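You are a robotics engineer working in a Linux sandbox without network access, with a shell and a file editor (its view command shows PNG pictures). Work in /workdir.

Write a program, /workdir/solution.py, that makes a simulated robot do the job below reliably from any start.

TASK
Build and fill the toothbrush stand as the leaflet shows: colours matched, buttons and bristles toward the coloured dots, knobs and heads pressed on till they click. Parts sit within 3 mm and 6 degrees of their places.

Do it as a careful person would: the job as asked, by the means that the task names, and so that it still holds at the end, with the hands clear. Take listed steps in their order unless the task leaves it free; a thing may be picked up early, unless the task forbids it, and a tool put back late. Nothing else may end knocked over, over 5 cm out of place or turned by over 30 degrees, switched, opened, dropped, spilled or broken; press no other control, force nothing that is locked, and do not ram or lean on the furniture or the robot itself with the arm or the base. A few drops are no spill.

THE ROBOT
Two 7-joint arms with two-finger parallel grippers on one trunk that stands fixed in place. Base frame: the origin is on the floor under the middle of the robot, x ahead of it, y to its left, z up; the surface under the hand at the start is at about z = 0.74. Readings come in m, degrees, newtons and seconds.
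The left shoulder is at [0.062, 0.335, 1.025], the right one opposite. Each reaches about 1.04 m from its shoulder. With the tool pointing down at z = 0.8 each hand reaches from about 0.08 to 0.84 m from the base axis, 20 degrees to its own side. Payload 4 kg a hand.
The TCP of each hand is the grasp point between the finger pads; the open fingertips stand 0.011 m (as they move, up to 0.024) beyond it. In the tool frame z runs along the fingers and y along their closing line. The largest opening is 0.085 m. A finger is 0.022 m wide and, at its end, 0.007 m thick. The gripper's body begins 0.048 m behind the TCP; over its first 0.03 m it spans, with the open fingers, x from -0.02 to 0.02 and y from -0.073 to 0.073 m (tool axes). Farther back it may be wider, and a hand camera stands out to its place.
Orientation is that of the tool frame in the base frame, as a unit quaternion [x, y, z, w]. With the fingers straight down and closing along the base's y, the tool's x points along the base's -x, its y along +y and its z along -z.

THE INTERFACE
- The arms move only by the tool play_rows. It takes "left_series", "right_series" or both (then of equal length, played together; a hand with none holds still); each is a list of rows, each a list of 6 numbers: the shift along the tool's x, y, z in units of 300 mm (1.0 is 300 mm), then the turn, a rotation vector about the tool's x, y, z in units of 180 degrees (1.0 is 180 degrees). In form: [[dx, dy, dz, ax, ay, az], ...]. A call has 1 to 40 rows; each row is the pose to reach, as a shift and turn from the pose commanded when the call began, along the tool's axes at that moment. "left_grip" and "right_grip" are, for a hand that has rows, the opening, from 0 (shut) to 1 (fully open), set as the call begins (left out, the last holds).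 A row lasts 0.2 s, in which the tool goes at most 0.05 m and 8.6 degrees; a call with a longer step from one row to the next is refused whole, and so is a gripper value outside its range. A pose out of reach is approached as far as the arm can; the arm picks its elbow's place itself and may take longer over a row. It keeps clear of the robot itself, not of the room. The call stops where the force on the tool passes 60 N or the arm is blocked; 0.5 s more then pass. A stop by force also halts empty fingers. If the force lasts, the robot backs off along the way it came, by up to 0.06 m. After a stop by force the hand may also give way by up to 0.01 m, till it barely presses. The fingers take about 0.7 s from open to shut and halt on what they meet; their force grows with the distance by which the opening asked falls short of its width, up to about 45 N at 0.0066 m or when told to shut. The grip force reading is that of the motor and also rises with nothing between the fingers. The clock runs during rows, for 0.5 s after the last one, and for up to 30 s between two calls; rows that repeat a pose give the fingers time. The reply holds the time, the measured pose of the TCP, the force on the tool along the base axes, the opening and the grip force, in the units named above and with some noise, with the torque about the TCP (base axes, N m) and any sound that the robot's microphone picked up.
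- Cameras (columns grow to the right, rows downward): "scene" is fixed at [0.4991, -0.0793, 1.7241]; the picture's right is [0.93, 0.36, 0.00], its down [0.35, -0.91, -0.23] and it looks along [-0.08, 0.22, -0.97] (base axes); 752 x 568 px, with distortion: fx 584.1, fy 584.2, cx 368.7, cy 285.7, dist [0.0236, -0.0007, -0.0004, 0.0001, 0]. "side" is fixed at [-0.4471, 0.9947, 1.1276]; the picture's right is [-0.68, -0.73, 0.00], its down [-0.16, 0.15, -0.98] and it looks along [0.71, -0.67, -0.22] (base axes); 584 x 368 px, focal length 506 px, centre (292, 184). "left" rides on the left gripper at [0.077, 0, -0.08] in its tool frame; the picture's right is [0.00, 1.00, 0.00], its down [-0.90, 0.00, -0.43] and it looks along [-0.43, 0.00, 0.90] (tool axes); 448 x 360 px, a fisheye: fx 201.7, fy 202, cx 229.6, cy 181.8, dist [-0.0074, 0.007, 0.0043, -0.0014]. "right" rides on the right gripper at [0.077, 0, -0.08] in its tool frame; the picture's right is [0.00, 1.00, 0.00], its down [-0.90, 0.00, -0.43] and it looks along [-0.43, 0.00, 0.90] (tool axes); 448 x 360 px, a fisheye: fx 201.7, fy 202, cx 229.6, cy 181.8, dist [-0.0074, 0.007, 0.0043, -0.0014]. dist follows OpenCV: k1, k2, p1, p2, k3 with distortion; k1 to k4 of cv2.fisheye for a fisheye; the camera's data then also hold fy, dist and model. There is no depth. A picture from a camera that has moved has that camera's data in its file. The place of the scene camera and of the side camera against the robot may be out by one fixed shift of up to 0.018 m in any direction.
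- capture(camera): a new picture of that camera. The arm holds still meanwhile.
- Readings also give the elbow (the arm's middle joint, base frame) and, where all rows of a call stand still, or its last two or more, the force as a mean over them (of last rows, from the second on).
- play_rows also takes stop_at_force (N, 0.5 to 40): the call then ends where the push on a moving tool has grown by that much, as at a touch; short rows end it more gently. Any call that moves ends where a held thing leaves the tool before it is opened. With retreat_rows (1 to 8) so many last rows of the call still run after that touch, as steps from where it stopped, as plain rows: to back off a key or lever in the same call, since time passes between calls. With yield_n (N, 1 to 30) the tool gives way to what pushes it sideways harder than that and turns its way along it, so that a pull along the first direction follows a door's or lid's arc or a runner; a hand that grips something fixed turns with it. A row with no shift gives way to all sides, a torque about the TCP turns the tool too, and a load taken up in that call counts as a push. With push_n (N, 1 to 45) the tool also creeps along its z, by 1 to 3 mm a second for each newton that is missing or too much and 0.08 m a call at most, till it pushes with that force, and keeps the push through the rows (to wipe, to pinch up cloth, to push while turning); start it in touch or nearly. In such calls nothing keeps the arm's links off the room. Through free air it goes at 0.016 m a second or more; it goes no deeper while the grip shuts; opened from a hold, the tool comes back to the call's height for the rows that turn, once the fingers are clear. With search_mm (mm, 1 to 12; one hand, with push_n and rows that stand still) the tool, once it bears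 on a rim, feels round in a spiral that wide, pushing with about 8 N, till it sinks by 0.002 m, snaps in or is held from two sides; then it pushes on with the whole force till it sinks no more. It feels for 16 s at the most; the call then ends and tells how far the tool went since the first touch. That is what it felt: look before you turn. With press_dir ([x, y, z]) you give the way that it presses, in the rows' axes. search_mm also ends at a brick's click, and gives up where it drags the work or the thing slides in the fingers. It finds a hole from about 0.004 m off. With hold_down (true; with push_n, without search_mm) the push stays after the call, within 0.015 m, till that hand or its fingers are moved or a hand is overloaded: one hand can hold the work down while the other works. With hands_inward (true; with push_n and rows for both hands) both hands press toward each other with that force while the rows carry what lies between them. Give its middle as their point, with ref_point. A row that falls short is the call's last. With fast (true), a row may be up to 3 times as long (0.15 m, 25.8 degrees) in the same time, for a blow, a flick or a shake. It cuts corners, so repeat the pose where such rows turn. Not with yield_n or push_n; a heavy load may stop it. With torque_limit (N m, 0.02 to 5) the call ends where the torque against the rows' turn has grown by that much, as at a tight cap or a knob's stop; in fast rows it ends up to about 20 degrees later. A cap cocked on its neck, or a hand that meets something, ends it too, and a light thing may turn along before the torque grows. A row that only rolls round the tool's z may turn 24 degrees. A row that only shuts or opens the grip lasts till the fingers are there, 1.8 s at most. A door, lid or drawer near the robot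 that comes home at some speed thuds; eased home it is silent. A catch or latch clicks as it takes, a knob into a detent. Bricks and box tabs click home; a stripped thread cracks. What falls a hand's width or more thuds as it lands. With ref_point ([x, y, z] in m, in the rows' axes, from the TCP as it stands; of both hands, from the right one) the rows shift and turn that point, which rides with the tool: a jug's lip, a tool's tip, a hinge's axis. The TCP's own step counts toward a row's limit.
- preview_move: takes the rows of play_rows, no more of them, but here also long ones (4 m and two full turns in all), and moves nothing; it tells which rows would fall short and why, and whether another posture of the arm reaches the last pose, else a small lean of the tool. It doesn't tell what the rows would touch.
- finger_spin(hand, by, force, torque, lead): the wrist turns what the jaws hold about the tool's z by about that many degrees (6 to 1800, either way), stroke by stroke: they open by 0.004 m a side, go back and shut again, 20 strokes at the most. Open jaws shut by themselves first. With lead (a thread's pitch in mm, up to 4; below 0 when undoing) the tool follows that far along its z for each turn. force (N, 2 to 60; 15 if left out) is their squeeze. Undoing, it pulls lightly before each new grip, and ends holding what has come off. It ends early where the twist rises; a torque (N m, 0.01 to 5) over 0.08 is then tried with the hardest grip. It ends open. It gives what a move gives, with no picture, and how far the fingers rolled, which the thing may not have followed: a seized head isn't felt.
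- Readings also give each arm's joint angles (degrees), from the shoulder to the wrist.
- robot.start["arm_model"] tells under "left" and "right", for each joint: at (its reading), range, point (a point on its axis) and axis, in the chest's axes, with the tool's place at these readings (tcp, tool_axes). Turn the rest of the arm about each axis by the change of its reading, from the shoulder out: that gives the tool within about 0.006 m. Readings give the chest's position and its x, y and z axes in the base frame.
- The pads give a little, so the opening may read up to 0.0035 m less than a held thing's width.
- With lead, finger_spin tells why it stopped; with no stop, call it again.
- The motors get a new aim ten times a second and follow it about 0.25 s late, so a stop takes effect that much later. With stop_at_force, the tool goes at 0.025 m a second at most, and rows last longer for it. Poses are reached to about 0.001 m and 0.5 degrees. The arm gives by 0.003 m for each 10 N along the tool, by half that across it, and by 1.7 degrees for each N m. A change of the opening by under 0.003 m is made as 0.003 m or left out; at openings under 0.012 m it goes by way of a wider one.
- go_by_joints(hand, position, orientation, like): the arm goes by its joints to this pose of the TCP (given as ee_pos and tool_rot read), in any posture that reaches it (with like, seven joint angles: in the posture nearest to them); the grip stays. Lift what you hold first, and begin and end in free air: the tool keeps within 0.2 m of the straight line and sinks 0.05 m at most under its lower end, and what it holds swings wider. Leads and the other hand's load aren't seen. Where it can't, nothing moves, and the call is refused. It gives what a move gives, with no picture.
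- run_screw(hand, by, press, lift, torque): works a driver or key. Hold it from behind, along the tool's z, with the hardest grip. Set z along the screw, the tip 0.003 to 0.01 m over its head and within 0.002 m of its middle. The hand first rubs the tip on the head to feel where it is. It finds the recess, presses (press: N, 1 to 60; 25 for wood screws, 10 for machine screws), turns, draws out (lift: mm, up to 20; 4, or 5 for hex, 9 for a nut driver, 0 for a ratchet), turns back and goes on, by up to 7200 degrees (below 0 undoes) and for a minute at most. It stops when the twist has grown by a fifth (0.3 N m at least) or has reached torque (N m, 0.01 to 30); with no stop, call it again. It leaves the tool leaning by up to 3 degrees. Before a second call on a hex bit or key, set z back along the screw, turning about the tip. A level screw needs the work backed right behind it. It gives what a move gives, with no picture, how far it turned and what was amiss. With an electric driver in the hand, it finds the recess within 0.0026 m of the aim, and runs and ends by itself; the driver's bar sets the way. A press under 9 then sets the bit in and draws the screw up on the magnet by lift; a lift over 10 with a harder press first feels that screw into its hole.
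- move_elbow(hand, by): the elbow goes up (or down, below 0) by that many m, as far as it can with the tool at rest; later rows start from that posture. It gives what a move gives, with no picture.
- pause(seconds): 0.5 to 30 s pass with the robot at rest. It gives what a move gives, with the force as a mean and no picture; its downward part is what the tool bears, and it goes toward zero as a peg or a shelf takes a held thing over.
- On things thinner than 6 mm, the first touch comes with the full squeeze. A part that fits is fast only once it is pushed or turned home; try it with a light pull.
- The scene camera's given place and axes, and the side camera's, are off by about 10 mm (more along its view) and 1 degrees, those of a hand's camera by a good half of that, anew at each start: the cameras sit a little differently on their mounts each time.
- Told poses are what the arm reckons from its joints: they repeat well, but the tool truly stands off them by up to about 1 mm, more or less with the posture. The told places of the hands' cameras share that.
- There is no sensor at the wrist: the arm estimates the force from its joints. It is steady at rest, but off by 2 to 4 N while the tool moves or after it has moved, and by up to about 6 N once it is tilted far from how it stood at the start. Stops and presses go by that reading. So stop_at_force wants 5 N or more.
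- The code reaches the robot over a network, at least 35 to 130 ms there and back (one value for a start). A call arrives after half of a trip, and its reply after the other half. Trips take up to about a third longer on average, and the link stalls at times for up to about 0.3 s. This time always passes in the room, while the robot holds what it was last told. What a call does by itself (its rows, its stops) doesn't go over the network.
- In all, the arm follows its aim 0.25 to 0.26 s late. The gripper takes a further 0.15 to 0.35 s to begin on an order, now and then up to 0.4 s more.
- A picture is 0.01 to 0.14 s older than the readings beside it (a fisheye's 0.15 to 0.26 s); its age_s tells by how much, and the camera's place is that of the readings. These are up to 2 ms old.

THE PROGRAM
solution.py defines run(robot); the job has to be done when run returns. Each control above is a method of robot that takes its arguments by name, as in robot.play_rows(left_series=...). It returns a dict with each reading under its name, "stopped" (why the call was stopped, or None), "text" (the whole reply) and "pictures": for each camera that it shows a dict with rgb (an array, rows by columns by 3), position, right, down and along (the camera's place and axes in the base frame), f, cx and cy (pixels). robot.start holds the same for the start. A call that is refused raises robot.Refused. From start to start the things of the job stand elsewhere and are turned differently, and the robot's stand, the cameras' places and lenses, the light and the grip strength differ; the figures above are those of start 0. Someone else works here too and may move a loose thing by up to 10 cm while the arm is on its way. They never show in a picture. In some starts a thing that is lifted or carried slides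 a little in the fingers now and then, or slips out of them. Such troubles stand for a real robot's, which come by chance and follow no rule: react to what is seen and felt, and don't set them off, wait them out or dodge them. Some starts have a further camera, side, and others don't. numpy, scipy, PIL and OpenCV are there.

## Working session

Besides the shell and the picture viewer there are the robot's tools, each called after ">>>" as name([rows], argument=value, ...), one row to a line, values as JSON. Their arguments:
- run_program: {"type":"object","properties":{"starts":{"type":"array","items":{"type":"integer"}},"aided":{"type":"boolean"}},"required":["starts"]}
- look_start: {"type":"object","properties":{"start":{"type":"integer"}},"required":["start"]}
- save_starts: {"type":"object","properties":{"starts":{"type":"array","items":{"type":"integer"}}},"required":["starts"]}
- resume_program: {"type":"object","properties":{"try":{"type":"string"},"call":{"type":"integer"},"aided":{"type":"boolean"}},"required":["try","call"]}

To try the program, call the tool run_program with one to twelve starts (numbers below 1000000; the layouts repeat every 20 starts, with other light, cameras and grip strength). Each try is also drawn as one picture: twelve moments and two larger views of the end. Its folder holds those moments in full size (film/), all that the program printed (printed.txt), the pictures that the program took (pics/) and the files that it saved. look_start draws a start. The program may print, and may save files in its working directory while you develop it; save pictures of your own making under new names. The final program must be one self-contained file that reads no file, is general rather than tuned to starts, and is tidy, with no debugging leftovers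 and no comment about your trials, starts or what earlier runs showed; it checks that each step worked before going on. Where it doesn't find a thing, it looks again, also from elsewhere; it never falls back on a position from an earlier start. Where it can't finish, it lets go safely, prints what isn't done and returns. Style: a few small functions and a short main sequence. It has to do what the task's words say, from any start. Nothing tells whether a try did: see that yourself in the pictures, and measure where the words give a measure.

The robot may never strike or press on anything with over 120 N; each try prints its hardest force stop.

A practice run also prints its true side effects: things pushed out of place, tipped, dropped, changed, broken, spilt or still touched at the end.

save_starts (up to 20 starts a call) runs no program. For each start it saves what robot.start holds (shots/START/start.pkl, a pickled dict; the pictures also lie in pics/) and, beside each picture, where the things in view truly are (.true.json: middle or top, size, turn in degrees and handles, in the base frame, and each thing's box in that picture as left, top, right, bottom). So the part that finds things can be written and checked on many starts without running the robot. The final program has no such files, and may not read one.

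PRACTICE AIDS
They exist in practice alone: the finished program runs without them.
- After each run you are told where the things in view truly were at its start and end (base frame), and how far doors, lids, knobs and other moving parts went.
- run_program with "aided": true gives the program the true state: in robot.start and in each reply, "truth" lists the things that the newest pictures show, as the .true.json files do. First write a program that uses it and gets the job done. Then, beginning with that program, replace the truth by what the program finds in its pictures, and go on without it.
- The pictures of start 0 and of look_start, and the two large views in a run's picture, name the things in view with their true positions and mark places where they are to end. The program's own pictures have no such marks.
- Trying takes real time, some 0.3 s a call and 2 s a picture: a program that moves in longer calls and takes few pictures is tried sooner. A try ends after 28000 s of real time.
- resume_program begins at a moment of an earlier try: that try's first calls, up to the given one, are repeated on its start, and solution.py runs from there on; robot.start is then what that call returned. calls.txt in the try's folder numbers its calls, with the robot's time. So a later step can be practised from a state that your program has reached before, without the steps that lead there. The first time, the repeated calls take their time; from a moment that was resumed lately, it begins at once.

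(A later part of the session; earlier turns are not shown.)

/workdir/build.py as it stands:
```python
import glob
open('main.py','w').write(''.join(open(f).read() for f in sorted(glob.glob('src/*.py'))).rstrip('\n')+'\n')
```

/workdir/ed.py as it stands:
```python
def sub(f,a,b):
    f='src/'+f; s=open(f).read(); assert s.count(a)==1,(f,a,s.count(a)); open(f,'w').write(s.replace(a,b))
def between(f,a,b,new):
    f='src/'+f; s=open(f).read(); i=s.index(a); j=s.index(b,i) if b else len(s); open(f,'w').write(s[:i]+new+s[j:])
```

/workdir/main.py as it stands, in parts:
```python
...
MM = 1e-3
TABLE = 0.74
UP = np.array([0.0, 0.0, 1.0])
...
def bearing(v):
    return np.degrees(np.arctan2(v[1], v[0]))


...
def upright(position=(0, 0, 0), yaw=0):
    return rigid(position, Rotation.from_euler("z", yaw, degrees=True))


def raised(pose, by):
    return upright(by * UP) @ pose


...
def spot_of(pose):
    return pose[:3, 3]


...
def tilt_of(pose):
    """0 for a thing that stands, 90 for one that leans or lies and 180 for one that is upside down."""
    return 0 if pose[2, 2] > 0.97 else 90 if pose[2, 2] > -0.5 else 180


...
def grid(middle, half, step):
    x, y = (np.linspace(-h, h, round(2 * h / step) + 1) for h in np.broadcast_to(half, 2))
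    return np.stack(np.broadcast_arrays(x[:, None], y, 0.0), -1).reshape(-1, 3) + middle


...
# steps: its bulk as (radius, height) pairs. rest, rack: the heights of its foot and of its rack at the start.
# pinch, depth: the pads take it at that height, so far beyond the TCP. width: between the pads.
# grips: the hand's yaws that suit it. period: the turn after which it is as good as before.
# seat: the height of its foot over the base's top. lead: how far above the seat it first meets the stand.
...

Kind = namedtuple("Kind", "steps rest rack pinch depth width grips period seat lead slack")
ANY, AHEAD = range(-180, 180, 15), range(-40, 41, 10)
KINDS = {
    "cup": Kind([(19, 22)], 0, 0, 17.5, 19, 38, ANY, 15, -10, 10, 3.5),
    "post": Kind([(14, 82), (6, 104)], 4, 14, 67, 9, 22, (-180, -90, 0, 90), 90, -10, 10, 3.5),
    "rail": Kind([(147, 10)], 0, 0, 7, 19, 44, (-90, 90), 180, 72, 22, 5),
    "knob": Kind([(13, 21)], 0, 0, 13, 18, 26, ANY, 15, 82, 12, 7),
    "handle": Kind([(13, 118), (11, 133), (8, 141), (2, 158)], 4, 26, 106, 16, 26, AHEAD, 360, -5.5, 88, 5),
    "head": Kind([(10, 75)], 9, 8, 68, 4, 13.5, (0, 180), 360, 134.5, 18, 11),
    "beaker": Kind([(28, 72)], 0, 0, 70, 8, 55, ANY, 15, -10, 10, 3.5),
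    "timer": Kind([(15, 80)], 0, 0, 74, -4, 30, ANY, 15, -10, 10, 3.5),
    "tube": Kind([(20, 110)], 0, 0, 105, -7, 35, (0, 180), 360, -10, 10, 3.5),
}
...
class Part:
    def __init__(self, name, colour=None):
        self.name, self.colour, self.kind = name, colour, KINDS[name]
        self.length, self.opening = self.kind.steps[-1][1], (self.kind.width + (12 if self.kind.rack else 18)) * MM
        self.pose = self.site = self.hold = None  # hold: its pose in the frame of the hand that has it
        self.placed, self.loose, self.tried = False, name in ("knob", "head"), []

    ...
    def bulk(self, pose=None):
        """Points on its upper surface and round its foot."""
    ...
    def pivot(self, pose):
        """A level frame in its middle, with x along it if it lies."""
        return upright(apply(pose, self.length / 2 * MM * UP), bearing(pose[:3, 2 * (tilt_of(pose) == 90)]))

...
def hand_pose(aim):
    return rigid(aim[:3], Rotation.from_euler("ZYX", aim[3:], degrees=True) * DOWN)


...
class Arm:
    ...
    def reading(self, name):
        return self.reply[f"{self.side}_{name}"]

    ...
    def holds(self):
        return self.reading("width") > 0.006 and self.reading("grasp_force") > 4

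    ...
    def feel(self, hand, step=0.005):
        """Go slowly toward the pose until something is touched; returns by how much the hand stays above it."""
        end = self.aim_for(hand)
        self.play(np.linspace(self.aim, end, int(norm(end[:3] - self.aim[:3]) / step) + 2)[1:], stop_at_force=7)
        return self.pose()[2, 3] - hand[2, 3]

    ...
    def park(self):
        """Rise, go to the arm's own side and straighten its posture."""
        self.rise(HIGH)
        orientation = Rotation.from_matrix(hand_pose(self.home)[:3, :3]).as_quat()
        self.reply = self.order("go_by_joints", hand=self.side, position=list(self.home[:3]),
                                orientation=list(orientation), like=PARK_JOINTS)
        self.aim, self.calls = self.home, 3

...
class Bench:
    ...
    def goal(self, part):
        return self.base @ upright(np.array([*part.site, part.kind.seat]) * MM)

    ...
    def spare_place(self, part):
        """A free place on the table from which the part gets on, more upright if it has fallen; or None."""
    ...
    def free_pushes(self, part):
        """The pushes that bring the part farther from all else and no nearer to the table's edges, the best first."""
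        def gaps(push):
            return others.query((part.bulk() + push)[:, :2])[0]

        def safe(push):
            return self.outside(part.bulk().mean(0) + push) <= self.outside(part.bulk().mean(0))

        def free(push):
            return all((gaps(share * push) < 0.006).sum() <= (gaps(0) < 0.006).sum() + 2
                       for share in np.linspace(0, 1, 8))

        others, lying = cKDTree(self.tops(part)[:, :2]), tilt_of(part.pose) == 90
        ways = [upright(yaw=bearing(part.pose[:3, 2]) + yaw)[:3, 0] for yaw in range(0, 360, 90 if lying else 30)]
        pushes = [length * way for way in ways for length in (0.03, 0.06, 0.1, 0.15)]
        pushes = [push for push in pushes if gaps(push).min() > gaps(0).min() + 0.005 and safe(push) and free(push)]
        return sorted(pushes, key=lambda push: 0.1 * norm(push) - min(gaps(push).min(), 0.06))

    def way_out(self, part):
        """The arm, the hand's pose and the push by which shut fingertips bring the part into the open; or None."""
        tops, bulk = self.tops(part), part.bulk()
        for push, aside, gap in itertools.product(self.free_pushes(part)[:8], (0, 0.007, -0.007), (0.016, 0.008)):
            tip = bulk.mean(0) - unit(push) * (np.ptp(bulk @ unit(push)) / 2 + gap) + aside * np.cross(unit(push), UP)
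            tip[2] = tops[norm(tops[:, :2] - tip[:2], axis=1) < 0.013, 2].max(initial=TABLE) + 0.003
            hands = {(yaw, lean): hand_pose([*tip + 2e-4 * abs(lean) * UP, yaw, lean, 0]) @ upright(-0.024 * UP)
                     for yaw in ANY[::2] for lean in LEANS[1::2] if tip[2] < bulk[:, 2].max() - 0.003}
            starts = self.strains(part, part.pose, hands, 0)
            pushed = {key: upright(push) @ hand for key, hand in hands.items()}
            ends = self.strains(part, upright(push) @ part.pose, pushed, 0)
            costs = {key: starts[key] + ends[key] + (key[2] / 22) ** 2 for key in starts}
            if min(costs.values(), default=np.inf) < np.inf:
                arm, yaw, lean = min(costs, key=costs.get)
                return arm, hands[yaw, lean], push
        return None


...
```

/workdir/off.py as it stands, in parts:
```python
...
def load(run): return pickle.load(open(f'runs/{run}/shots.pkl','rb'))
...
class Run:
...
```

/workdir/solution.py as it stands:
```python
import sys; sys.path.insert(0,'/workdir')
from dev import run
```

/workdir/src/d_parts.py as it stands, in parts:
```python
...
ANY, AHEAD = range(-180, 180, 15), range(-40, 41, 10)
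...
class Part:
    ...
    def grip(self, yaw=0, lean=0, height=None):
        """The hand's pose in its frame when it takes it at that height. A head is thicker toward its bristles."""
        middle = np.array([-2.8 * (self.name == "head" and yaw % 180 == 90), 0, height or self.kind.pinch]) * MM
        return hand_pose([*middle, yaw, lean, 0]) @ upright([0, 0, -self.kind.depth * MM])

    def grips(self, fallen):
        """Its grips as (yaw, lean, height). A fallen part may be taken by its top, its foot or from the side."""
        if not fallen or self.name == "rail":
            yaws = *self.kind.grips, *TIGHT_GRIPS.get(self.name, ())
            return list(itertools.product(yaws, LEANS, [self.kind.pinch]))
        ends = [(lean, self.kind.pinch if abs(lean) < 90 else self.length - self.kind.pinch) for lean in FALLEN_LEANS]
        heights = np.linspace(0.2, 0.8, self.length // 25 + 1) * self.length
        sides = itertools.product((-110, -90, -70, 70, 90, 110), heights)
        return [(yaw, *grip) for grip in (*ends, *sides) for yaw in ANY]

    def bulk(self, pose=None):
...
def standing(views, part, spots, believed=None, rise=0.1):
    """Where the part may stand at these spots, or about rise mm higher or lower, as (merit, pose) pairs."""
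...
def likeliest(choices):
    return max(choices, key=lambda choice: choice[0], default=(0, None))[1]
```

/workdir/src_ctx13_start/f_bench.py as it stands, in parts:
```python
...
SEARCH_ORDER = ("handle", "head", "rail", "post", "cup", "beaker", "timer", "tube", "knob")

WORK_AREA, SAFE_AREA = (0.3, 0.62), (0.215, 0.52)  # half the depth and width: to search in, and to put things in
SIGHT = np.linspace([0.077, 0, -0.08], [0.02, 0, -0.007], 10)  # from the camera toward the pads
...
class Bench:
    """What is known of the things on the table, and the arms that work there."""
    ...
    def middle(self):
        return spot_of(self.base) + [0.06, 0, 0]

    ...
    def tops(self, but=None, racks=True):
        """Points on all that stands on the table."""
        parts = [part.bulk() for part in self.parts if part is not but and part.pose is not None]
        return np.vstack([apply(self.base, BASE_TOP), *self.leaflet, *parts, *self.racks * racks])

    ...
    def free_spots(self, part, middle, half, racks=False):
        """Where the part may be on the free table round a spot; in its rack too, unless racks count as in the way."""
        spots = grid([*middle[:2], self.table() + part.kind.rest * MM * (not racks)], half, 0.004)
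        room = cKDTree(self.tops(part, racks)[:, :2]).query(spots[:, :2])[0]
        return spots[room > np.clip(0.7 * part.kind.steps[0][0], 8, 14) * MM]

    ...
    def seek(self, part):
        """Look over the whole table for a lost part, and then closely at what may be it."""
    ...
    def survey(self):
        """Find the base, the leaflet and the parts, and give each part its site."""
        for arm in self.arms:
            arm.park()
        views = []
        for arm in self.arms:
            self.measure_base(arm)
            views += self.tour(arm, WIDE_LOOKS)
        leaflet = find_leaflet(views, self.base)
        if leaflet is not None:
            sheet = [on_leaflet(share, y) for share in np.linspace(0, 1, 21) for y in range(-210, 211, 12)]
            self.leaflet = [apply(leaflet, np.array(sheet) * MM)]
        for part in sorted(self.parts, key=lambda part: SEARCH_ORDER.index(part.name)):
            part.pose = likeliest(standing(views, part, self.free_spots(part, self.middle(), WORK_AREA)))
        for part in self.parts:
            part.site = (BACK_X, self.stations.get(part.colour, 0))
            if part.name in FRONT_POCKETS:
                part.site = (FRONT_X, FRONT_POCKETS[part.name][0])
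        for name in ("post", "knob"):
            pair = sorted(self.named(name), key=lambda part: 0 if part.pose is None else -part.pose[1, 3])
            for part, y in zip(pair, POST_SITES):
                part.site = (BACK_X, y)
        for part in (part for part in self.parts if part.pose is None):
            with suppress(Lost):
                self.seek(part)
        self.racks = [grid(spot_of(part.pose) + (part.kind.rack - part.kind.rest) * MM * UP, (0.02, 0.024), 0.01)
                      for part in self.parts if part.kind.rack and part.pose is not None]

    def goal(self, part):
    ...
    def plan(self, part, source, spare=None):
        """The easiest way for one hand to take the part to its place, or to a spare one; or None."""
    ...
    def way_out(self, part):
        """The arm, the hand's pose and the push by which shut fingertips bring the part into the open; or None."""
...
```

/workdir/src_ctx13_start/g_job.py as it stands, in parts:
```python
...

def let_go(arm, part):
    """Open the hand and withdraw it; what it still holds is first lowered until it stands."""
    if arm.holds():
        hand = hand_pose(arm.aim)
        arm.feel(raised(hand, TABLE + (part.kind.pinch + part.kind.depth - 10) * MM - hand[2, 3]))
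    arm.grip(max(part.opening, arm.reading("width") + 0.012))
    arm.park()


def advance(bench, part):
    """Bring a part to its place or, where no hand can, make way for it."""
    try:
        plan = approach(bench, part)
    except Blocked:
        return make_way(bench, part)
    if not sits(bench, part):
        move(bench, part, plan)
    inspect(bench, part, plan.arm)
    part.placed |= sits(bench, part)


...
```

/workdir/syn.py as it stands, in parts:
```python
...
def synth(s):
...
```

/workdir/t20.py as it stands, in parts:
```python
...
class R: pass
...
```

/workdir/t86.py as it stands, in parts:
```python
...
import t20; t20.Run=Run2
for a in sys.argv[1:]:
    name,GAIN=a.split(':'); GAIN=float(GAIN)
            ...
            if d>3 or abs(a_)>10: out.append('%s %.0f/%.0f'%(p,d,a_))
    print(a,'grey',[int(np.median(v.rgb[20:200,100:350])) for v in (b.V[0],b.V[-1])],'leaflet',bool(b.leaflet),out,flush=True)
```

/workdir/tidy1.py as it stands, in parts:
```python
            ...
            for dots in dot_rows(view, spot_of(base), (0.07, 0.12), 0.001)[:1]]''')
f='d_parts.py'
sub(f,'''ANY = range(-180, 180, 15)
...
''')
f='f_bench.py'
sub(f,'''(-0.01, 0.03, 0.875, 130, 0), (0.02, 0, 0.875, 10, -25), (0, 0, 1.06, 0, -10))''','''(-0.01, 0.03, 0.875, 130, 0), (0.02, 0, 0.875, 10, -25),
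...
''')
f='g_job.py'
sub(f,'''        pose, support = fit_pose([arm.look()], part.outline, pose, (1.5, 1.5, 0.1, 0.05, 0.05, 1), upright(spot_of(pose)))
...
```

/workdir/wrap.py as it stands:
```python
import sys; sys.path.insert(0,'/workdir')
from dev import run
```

View /workdir/v/a.png

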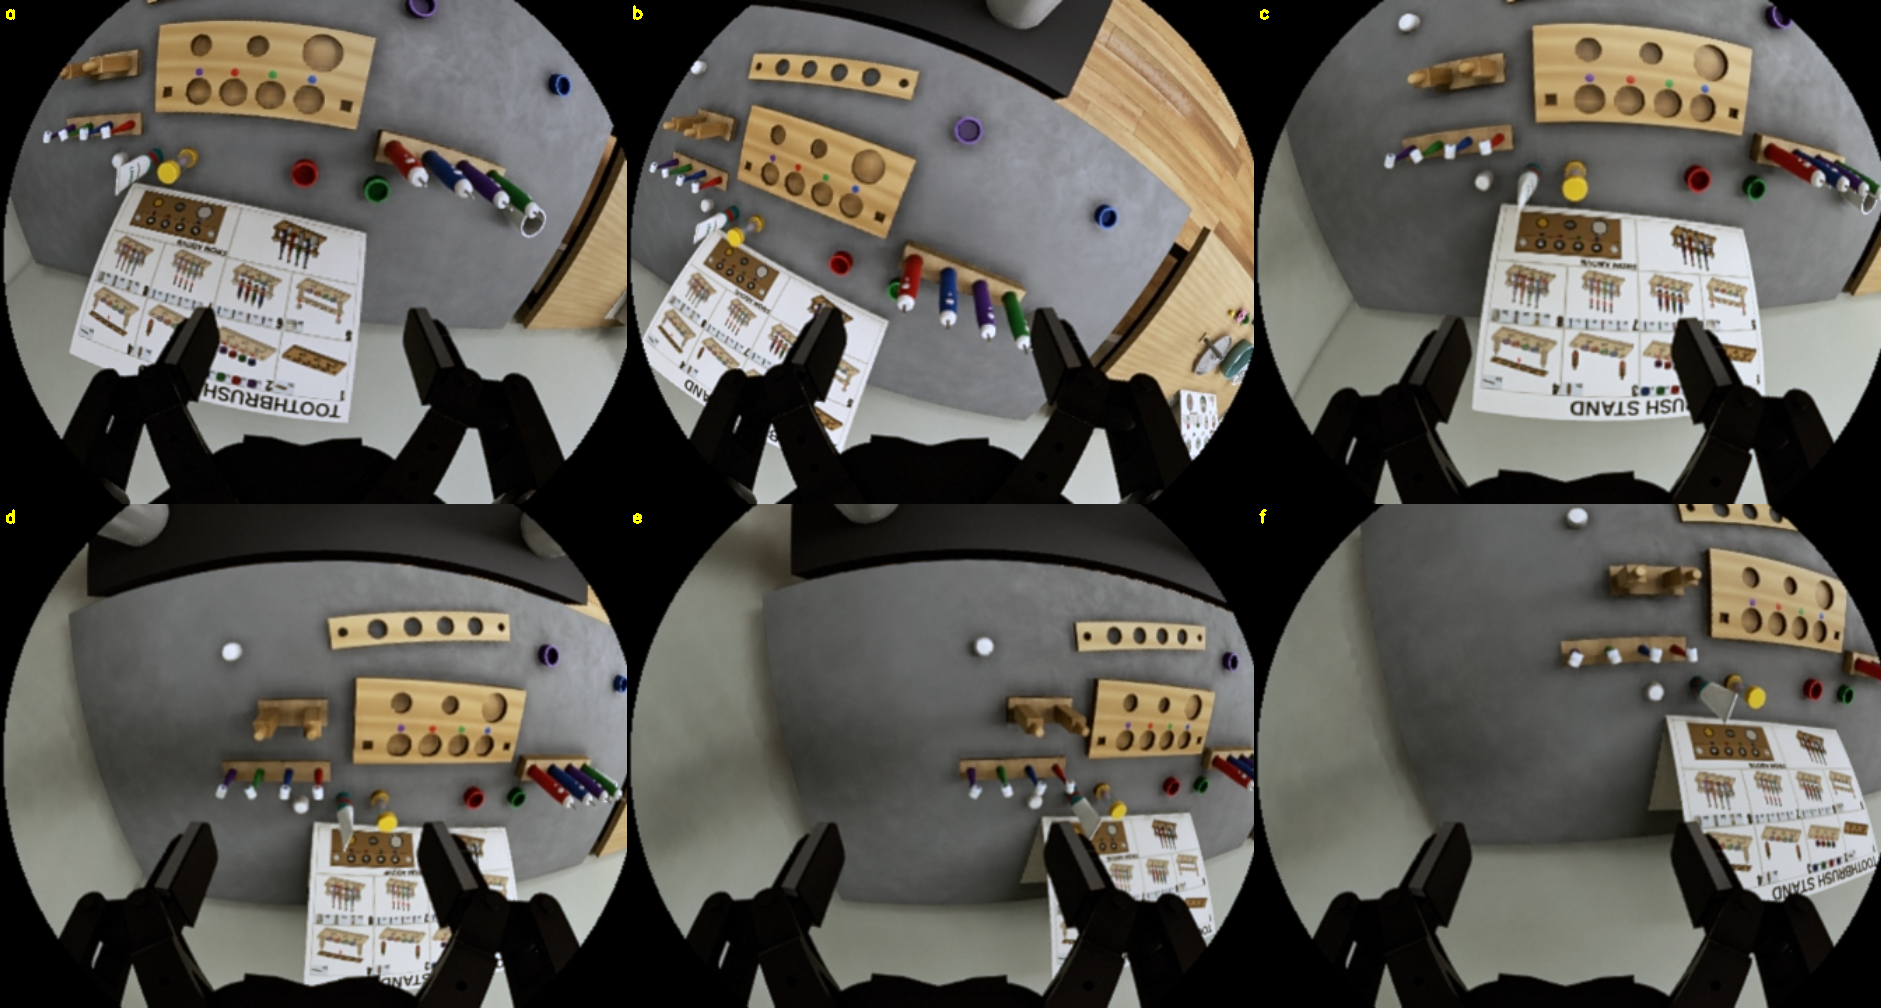

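```bash
cd /workdir && python - <<'EOF'
from ed import *
# survey by tiles; racks known before seeking
sub('f_bench.py','''        for part in sorted(self.parts, key=lambda part: SEARCH_ORDER.index(part.name)):
            part.pose = likeliest(standing(views, part, self.free_spots(part, self.middle(), WORK_AREA)))
''','''        for part in sorted(self.parts, key=lambda part: SEARCH_ORDER.index(part.name)):
            tiles = [self.free_spots(part, tile, 0.1) for tile in grid(self.middle(), np.subtract(WORK_AREA, 0.1), 0.2)]
            part.pose = likeliest(choice for spots in tiles for choice in standing(views, part, spots))
''')
sub('f_bench.py','''        for part in (part for part in self.parts if part.pose is None):
            with suppress(Lost):
                self.seek(part)
        self.racks = [grid(spot_of(part.pose) + (part.kind.rack - part.kind.rest) * MM * UP, (0.02, 0.024), 0.01)
                      for part in self.parts if part.kind.rack and part.pose is not None]
''','''        for part in sorted(self.parts, key=lambda part: part.pose is None):
            if part.pose is None:
                with suppress(Lost):
                    self.seek(part)
            if part.kind.rack and part.pose is not None and not tilt_of(part.pose):
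                top = spot_of(part.pose) + (part.kind.rack - part.kind.rest) * MM * UP
                self.racks.append(grid(top, (0.02, 0.024), 0.01))
''')
sub('f_bench.py','''        room = cKDTree(self.tops(part, racks)[:, :2]).query(spots[:, :2])[0]
''','''        spots = spots[(abs(spots - self.middle())[:, :2] < WORK_AREA).all(1)]
        room = cKDTree(self.tops(part, racks)[:, :2]).query(spots[:, :2])[0]
''')
sub('f_bench.py','WORK_AREA, SAFE_AREA = (0.3, 0.62)','WORK_AREA, SAFE_AREA = (0.29, 0.62)')
# tube grips
sub('d_parts.py','''        return [(yaw, *grip) for grip in (*ends, *sides) for yaw in ANY]
''','''        return [(yaw, lean, height) for lean, height in (*ends, *sides) for yaw in ANY
                if self.name != "tube" or height < 80 or abs(lean) < 60]  # its flat end rolls out of a side grip
''')
# let_go
between('g_job.py','def let_go(arm, part):','def advance(bench, part):','''def let_go(arm, part):
    """Open the hand and withdraw it; what it still holds is first lowered until it stands."""
    drop = arm.aim[2] - TABLE - (part.kind.pinch + part.kind.depth - 10) * MM
    if arm.holds() and drop > 0:
        with suppress(Trouble):
            arm.feel(raised(hand_pose(arm.aim), -drop))
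    arm.grip(max(part.opening, arm.reading("width") + 0.012))
    arm.park()


''')
EOF
cat ed.py; python build.py; sed -i 's/^for a in sys.argv\[1:\]:/import time\nfor a in sys.argv[1:]:\n    t0=time.time()/; s/,out,flush=True)/,out,"%.0fs"%(time.time()-t0),flush=True)/' t86.py; (python t86.py $(ls runs | grep '^046' | sed 's/$/:1/') > /tmp/a.txt &  python t86.py $(ls runs | grep '^040' | sed 's/$/:1/') > /tmp/b.txt; wait); cat /tmp/a.txt /tmp/b.txt
```

```text
def sub(f,a,b):
    f='src/'+f; s=open(f).read(); assert s.count(a)==1,(f,a,s.count(a)); open(f,'w').write(s.replace(a,b))
def between(f,a,b,new):
    f='src/'+f; s=open(f).read(); i=s.index(a); j=s.index(b,i) if b else len(s); open(f,'w').write(s[:i]+new+s[j:])
046_start1055:1 grey [139, 151] leaflet True [] 31s
046_start123:1 grey [121, 125] leaflet True [] 33s
046_start130:1 grey [119, 109] leaflet True [] 28s
046_start131:1 grey [102, 119] leaflet True [] 30s
046_start132:1 grey [107, 124] leaflet True [] 27s
046_start133:1 grey [112, 130] leaflet True [] 32s
046_start134:1 grey [104, 107] leaflet True ['green cup 4/0'] 28s
046_start135:1 grey [140, 169] leaflet True [] 31s
046_start136:1 grey [105, 107] leaflet True [] 32s
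046_start137:1 grey [89, 126] leaflet True [] 32s
046_start138:1 grey [96, 99] leaflet True [] 30s
046_start139:1 grey [104, 96] leaflet True [] 33s
040_start100:1 grey [125, 100] leaflet True [] 32s
040_start101:1 grey [97, 102] leaflet True ['post 3/1', 'timer 4/0'] 34s
040_start102:1 grey [89, 75] leaflet True [] 35s
040_start103:1 grey [87, 83] leaflet True [] 32s
040_start104:1 grey [99, 91] leaflet True [] 35s
040_start105:1 grey [111, 93] leaflet True [] 35s
040_start107:1 grey [129, 103] leaflet True [] 30s
040_start109:1 grey [110, 89] leaflet True [] 32s
040_start113:1 grey [109, 93] leaflet True [] 37s
040_start115:1 grey [129, 114] leaflet True [] 31s
```

```bash
cd /workdir && python - <<'EOF'
from ed import *
sub('f_bench.py','''            tiles = [self.free_spots(part, tile, 0.1) for tile in grid(self.middle(), np.subtract(WORK_AREA, 0.1), 0.2)]
            part.pose = likeliest(choice for spots in tiles for choice in standing(views, part, spots))
''','''            part.pose = likeliest(choice for tile in grid(self.middle(), np.subtract(WORK_AREA, 0.1), 0.2)
                                  for choice in standing(views, part, self.free_spots(part, tile, 0.104)))
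''')
EOF
cat > t93.py <<'EOF'
from t20 import *
def snapbench(run,k):
    u=Run(run); s=[x for x in u.d['snap'] if x['kind']=='way'][k]
    r=R(); r.start=pickle.load(open('shots/0/start.pkl','rb')); b=Bench(r); b.base=s['base']; b.leaflet=s['leaflet']; b.racks=s['racks']
    for p,(pose,site,placed) in zip(b.parts,s['parts']): p.pose,p.site,p.placed=pose,site,placed
    for a,x in zip(b.arms,s['border']): a.border=x; a.aim=a.home
    return b,b.parts[s['k']]
if __name__=='__main__':
  for k in (0,1,3,8,9):
    b,p=snapbench('046_start137',k); out=[]
    for o in (18,12,10,8,6,4):
        p.opening=(p.kind.width+o)*MM; pl=b.plan(p,p.pose); out.append((o,pl and (pl.arm.side,pl.yaw,pl.lean)))
    w=b.way_out(p)
    print(k,p,(inv(b.base)@p.pose)[:2,3]*1e3,out,w and (w[0].side,w[1][:3,3]*1e3,w[2]*1e3))
EOF
python t93.py; grep -n "BASE_TOP\|BASE_HALF" src/c_base.py
```

```text
0 rail [-105.76  -16.75] [(18, None), (12, ('left', -90, 0)), (10, ('left', -90, 0)), (8, ('left', -90, 0)), (6, ('left', -90, 0)), (4, ('left', -90, 0))] None
1 rail [-105.76  -16.75] [(18, None), (12, ('left', -90, 0)), (10, ('left', -90, 0)), (8, ('left', -90, 0)), (6, ('left', -90, 0)), (4, ('left', -90, 0))] None
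3 rail [-105.22  -17.73] [(18, None), (12, ('left', -90, 0)), (10, ('left', -90, 0)), (8, ('left', -90, 0)), (6, ('left', -90, 0)), (4, ('left', -90, 0))] None
8 rail [-105.45 -109.01] [(18, None), (12, ('left', 90, 8)), (10, ('left', -90, -8)), (8, ('left', 90, 8)), (6, ('left', -90, 0)), (4, ('left', -90, 0))] None
9 rail [-105.45 -109.01] [(18, None), (12, ('left', 90, 8)), (10, ('left', -90, -8)), (8, ('left', 90, 8)), (6, ('left', -90, 0)), (4, ('left', -90, 0))] None
9:BASE_TOP = grid([0, 0, 0], (66, 148), 10) * MM
```

```bash
cd /workdir && python - <<'EOF'
from ed import *
sub('d_parts.py','''# pinch, depth: the pads take it at that height, so far beyond the TCP. width: between the pads.
''','''# pinch, depth: the pads take it at that height, so far beyond the TCP. width, gape: between the shut and open pads.
''')
sub('d_parts.py','pinch depth width grips','pinch depth width gape grips')
for a,g in (('19, 38, ANY',56),('9, 22, (-180',34),('19, 44, (-90',54),('18, 26, ANY',44),('16, 26, AHEAD',38),('4, 13.5, (0',25.5),('8, 55, ANY',73),('-4, 30, ANY',48),('-7, 35, (0',53)):
    x=a.split(', '); sub('d_parts.py',a,', '.join([*x[:2],str(g),x[2]]))
sub('d_parts.py','(self.kind.width + (12 if self.kind.rack else 18)) * MM','self.kind.gape * MM')
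sub('f_bench.py','''        others, lying = cKDTree(self.tops(part)[:, :2]), tilt_of(part.pose) == 90
        ways = [upright(yaw=bearing(part.pose[:3, 2]) + yaw)[:3, 0] for yaw in range(0, 360, 90 if lying else 30)]
''','''        others, long = cKDTree(self.tops(part)[:, :2]), tilt_of(part.pose) == 90 or part.name == "rail"
        ways = [(part.pivot(part.pose) @ upright(yaw=yaw))[:3, 0] for yaw in range(0, 360, 90 if long else 30)]
''')
sub('f_bench.py','''            tip[2] = tops[norm(tops[:, :2] - tip[:2], axis=1) < 0.013, 2].max(initial=TABLE) + 0.003
''','''            track = cKDTree(np.linspace(tip, tip + push)[:, :2])
            tip[2] = tops[track.query(tops[:, :2])[0] < 0.013, 2].max(initial=TABLE) + 0.003
''')
EOF
python build.py; grep -n '": Kind' src/d_parts.py; python t93.py; awk 'length>120' main.py; grep -l '"way"\|wayout (' runs/*/log.txt | wc -l; grep -h 'wayout (' runs/0[34]*/log.txt | wc -l
```

```text
13:    "cup": Kind([(19, 22)], 0, 0, 17.5, 19, 38, 56, ANY, 15, -10, 10, 3.5),
14:    "post": Kind([(14, 82), (6, 104)], 4, 14, 67, 9, 22, 34, (-180, -90, 0, 90), 90, -10, 10, 3.5),
15:    "rail": Kind([(147, 10)], 0, 0, 7, 19, 44, 54, (-90, 90), 180, 72, 22, 5),
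16:    "knob": Kind([(13, 21)], 0, 0, 13, 18, 26, 44, ANY, 15, 82, 12, 7),
17:    "handle": Kind([(13, 118), (11, 133), (8, 141), (2, 158)], 4, 26, 106, 16, 26, 38, AHEAD, 360, -5.5, 88, 5),
18:    "head": Kind([(10, 75)], 9, 8, 68, 4, 13.5, 25.5, (0, 180), 360, 134.5, 18, 11),
19:    "beaker": Kind([(28, 72)], 0, 0, 70, 8, 55, 73, ANY, 15, -10, 10, 3.5),
20:    "timer": Kind([(15, 80)], 0, 0, 74, -4, 30, 48, ANY, 15, -10, 10, 3.5),
21:    "tube": Kind([(20, 110)], 0, 0, 105, -7, 35, 53, (0, 180), 360, -10, 10, 3.5),
0 rail [-105.76  -16.75] [(18, None), (12, ('left', -90, 0)), (10, ('left', -90, 0)), (8, ('left', -90, 0)), (6, ('left', -90, 0)), (4, ('left', -90, 0))] ('right', array([ 423.95, -221.  ,  769.27]), array([-5.94, 99.82,  0.  ]))
1 rail [-105.76  -16.75] [(18, None), (12, ('left', -90, 0)), (10, ('left', -90, 0)), (8, ('left', -90, 0)), (6, ('left', -90, 0)), (4, ('left', -90, 0))] ('right', array([ 420.64, -226.73,  767.  ]), array([-5.94, 99.82,  0.  ]))
3 rail [-105.22  -17.73] [(18, None), (12, ('left', -90, 0)), (10, ('left', -90, 0)), (8, ('left', -90, 0)), (6, ('left', -90, 0)), (4, ('left', -90, 0))] ('right', array([ 421.12, -227.71,  767.  ]), array([ -8.85, 149.74,   0.  ]))
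8 rail [-105.45 -109.01] [(18, None), (12, ('left', 90, 8)), (10, ('left', -90, -8)), (8, ('left', 90, 8)), (6, ('left', -90, 0)), (4, ('left', -90, 0))] None
9 rail [-105.45 -109.01] [(18, None), (12, ('left', 90, 8)), (10, ('left', -90, -8)), (8, ('left', 90, 8)), (6, ('left', -90, 0)), (4, ('left', -90, 0))] None
9
37
```

```bash
cd /workdir && cat > t94.py <<'EOF'
from syn import *
def job(s):
    rng=np.random.default_rng(s); b=synth(s); out=[]
    for p in b.parts:
        home=p.pose
        for k in range(int(sys.argv[1])*(p.name in sys.argv[2].split(','))):
            for _ in range(200):
                a=rng.uniform(0,6.3); p.pose=upright(rng.uniform(.05,.1)*np.array([np.cos(a),np.sin(a),0]))@home@upright(yaw=rng.uniform(-10,10)*(p.kind.period>15))
                if cKDTree(b.tops(p)[:,:2]).query(p.bulk()[:,:2])[0].min()>.009 and p.bulk()[:,0].min()>b.base[0,3]-.24: break
            if b.plan(p,p.pose): out.append('.'); continue
            tag='%s(%.0f,%.0f)'%(p.name,*(p.pose[:2,3]-b.base[:2,3])*1e3)
            if b.spare_place(p) is not None: out.append(' '+tag+'spare '); continue
            w=b.way_out(p)
            if w: p.pose=upright(w[2])@p.pose; out.append(' '+tag+'push'+('+ ' if b.plan(p,p.pose) else '- ')); continue
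            out.append(' '+tag+'NONE ')
        p.pose=b.goal(p)
    return '%d %s %s'%(s,(b.base[:2,3]*1e3).round(),''.join(out))
if __name__=='__main__':
    from multiprocessing import Pool
    for x in Pool(2).imap(job,range(20)): print(x,flush=True)
EOF
time python t94.py 12 rail
```

```text
0 [418. 149.] ............
1 [468. -51.] ............
2 [418.  49.] ............
3 [418.  49.] ............
4 [418.  -1.] . rail(-211,-3)NONE ..........
5 [418. -51.] ....... rail(-102,-20)NONE ....
6 [418.  -1.] ........... rail(-104,104)push+ 
7 [518.  99.] ............
8 [418.  -1.]  rail(-160,-196)push- ....... rail(-163,-177)NONE . rail(-175,-162)NONE .
9 [468.  -1.] ............
10 [468.  -1.] ............
11 [468.  -1.] ............
12 [468.  -1.] ............
13 [418.  49.] ............
14 [468.  -1.] ............
15 [518. -51.] ............
16 [418.  -1.] ........... rail(-101,90)NONE 
17 [518. -51.] ............
18 [418. 149.] ..... rail(-147,139)push- ......
19 [418. 149.] ............
real	0m8.460s
user	0m15.748s
sys	0m0.550s
```

```bash
cd /workdir && python build.py && cp wrap.py solution.py
```

```text
(no output)
```

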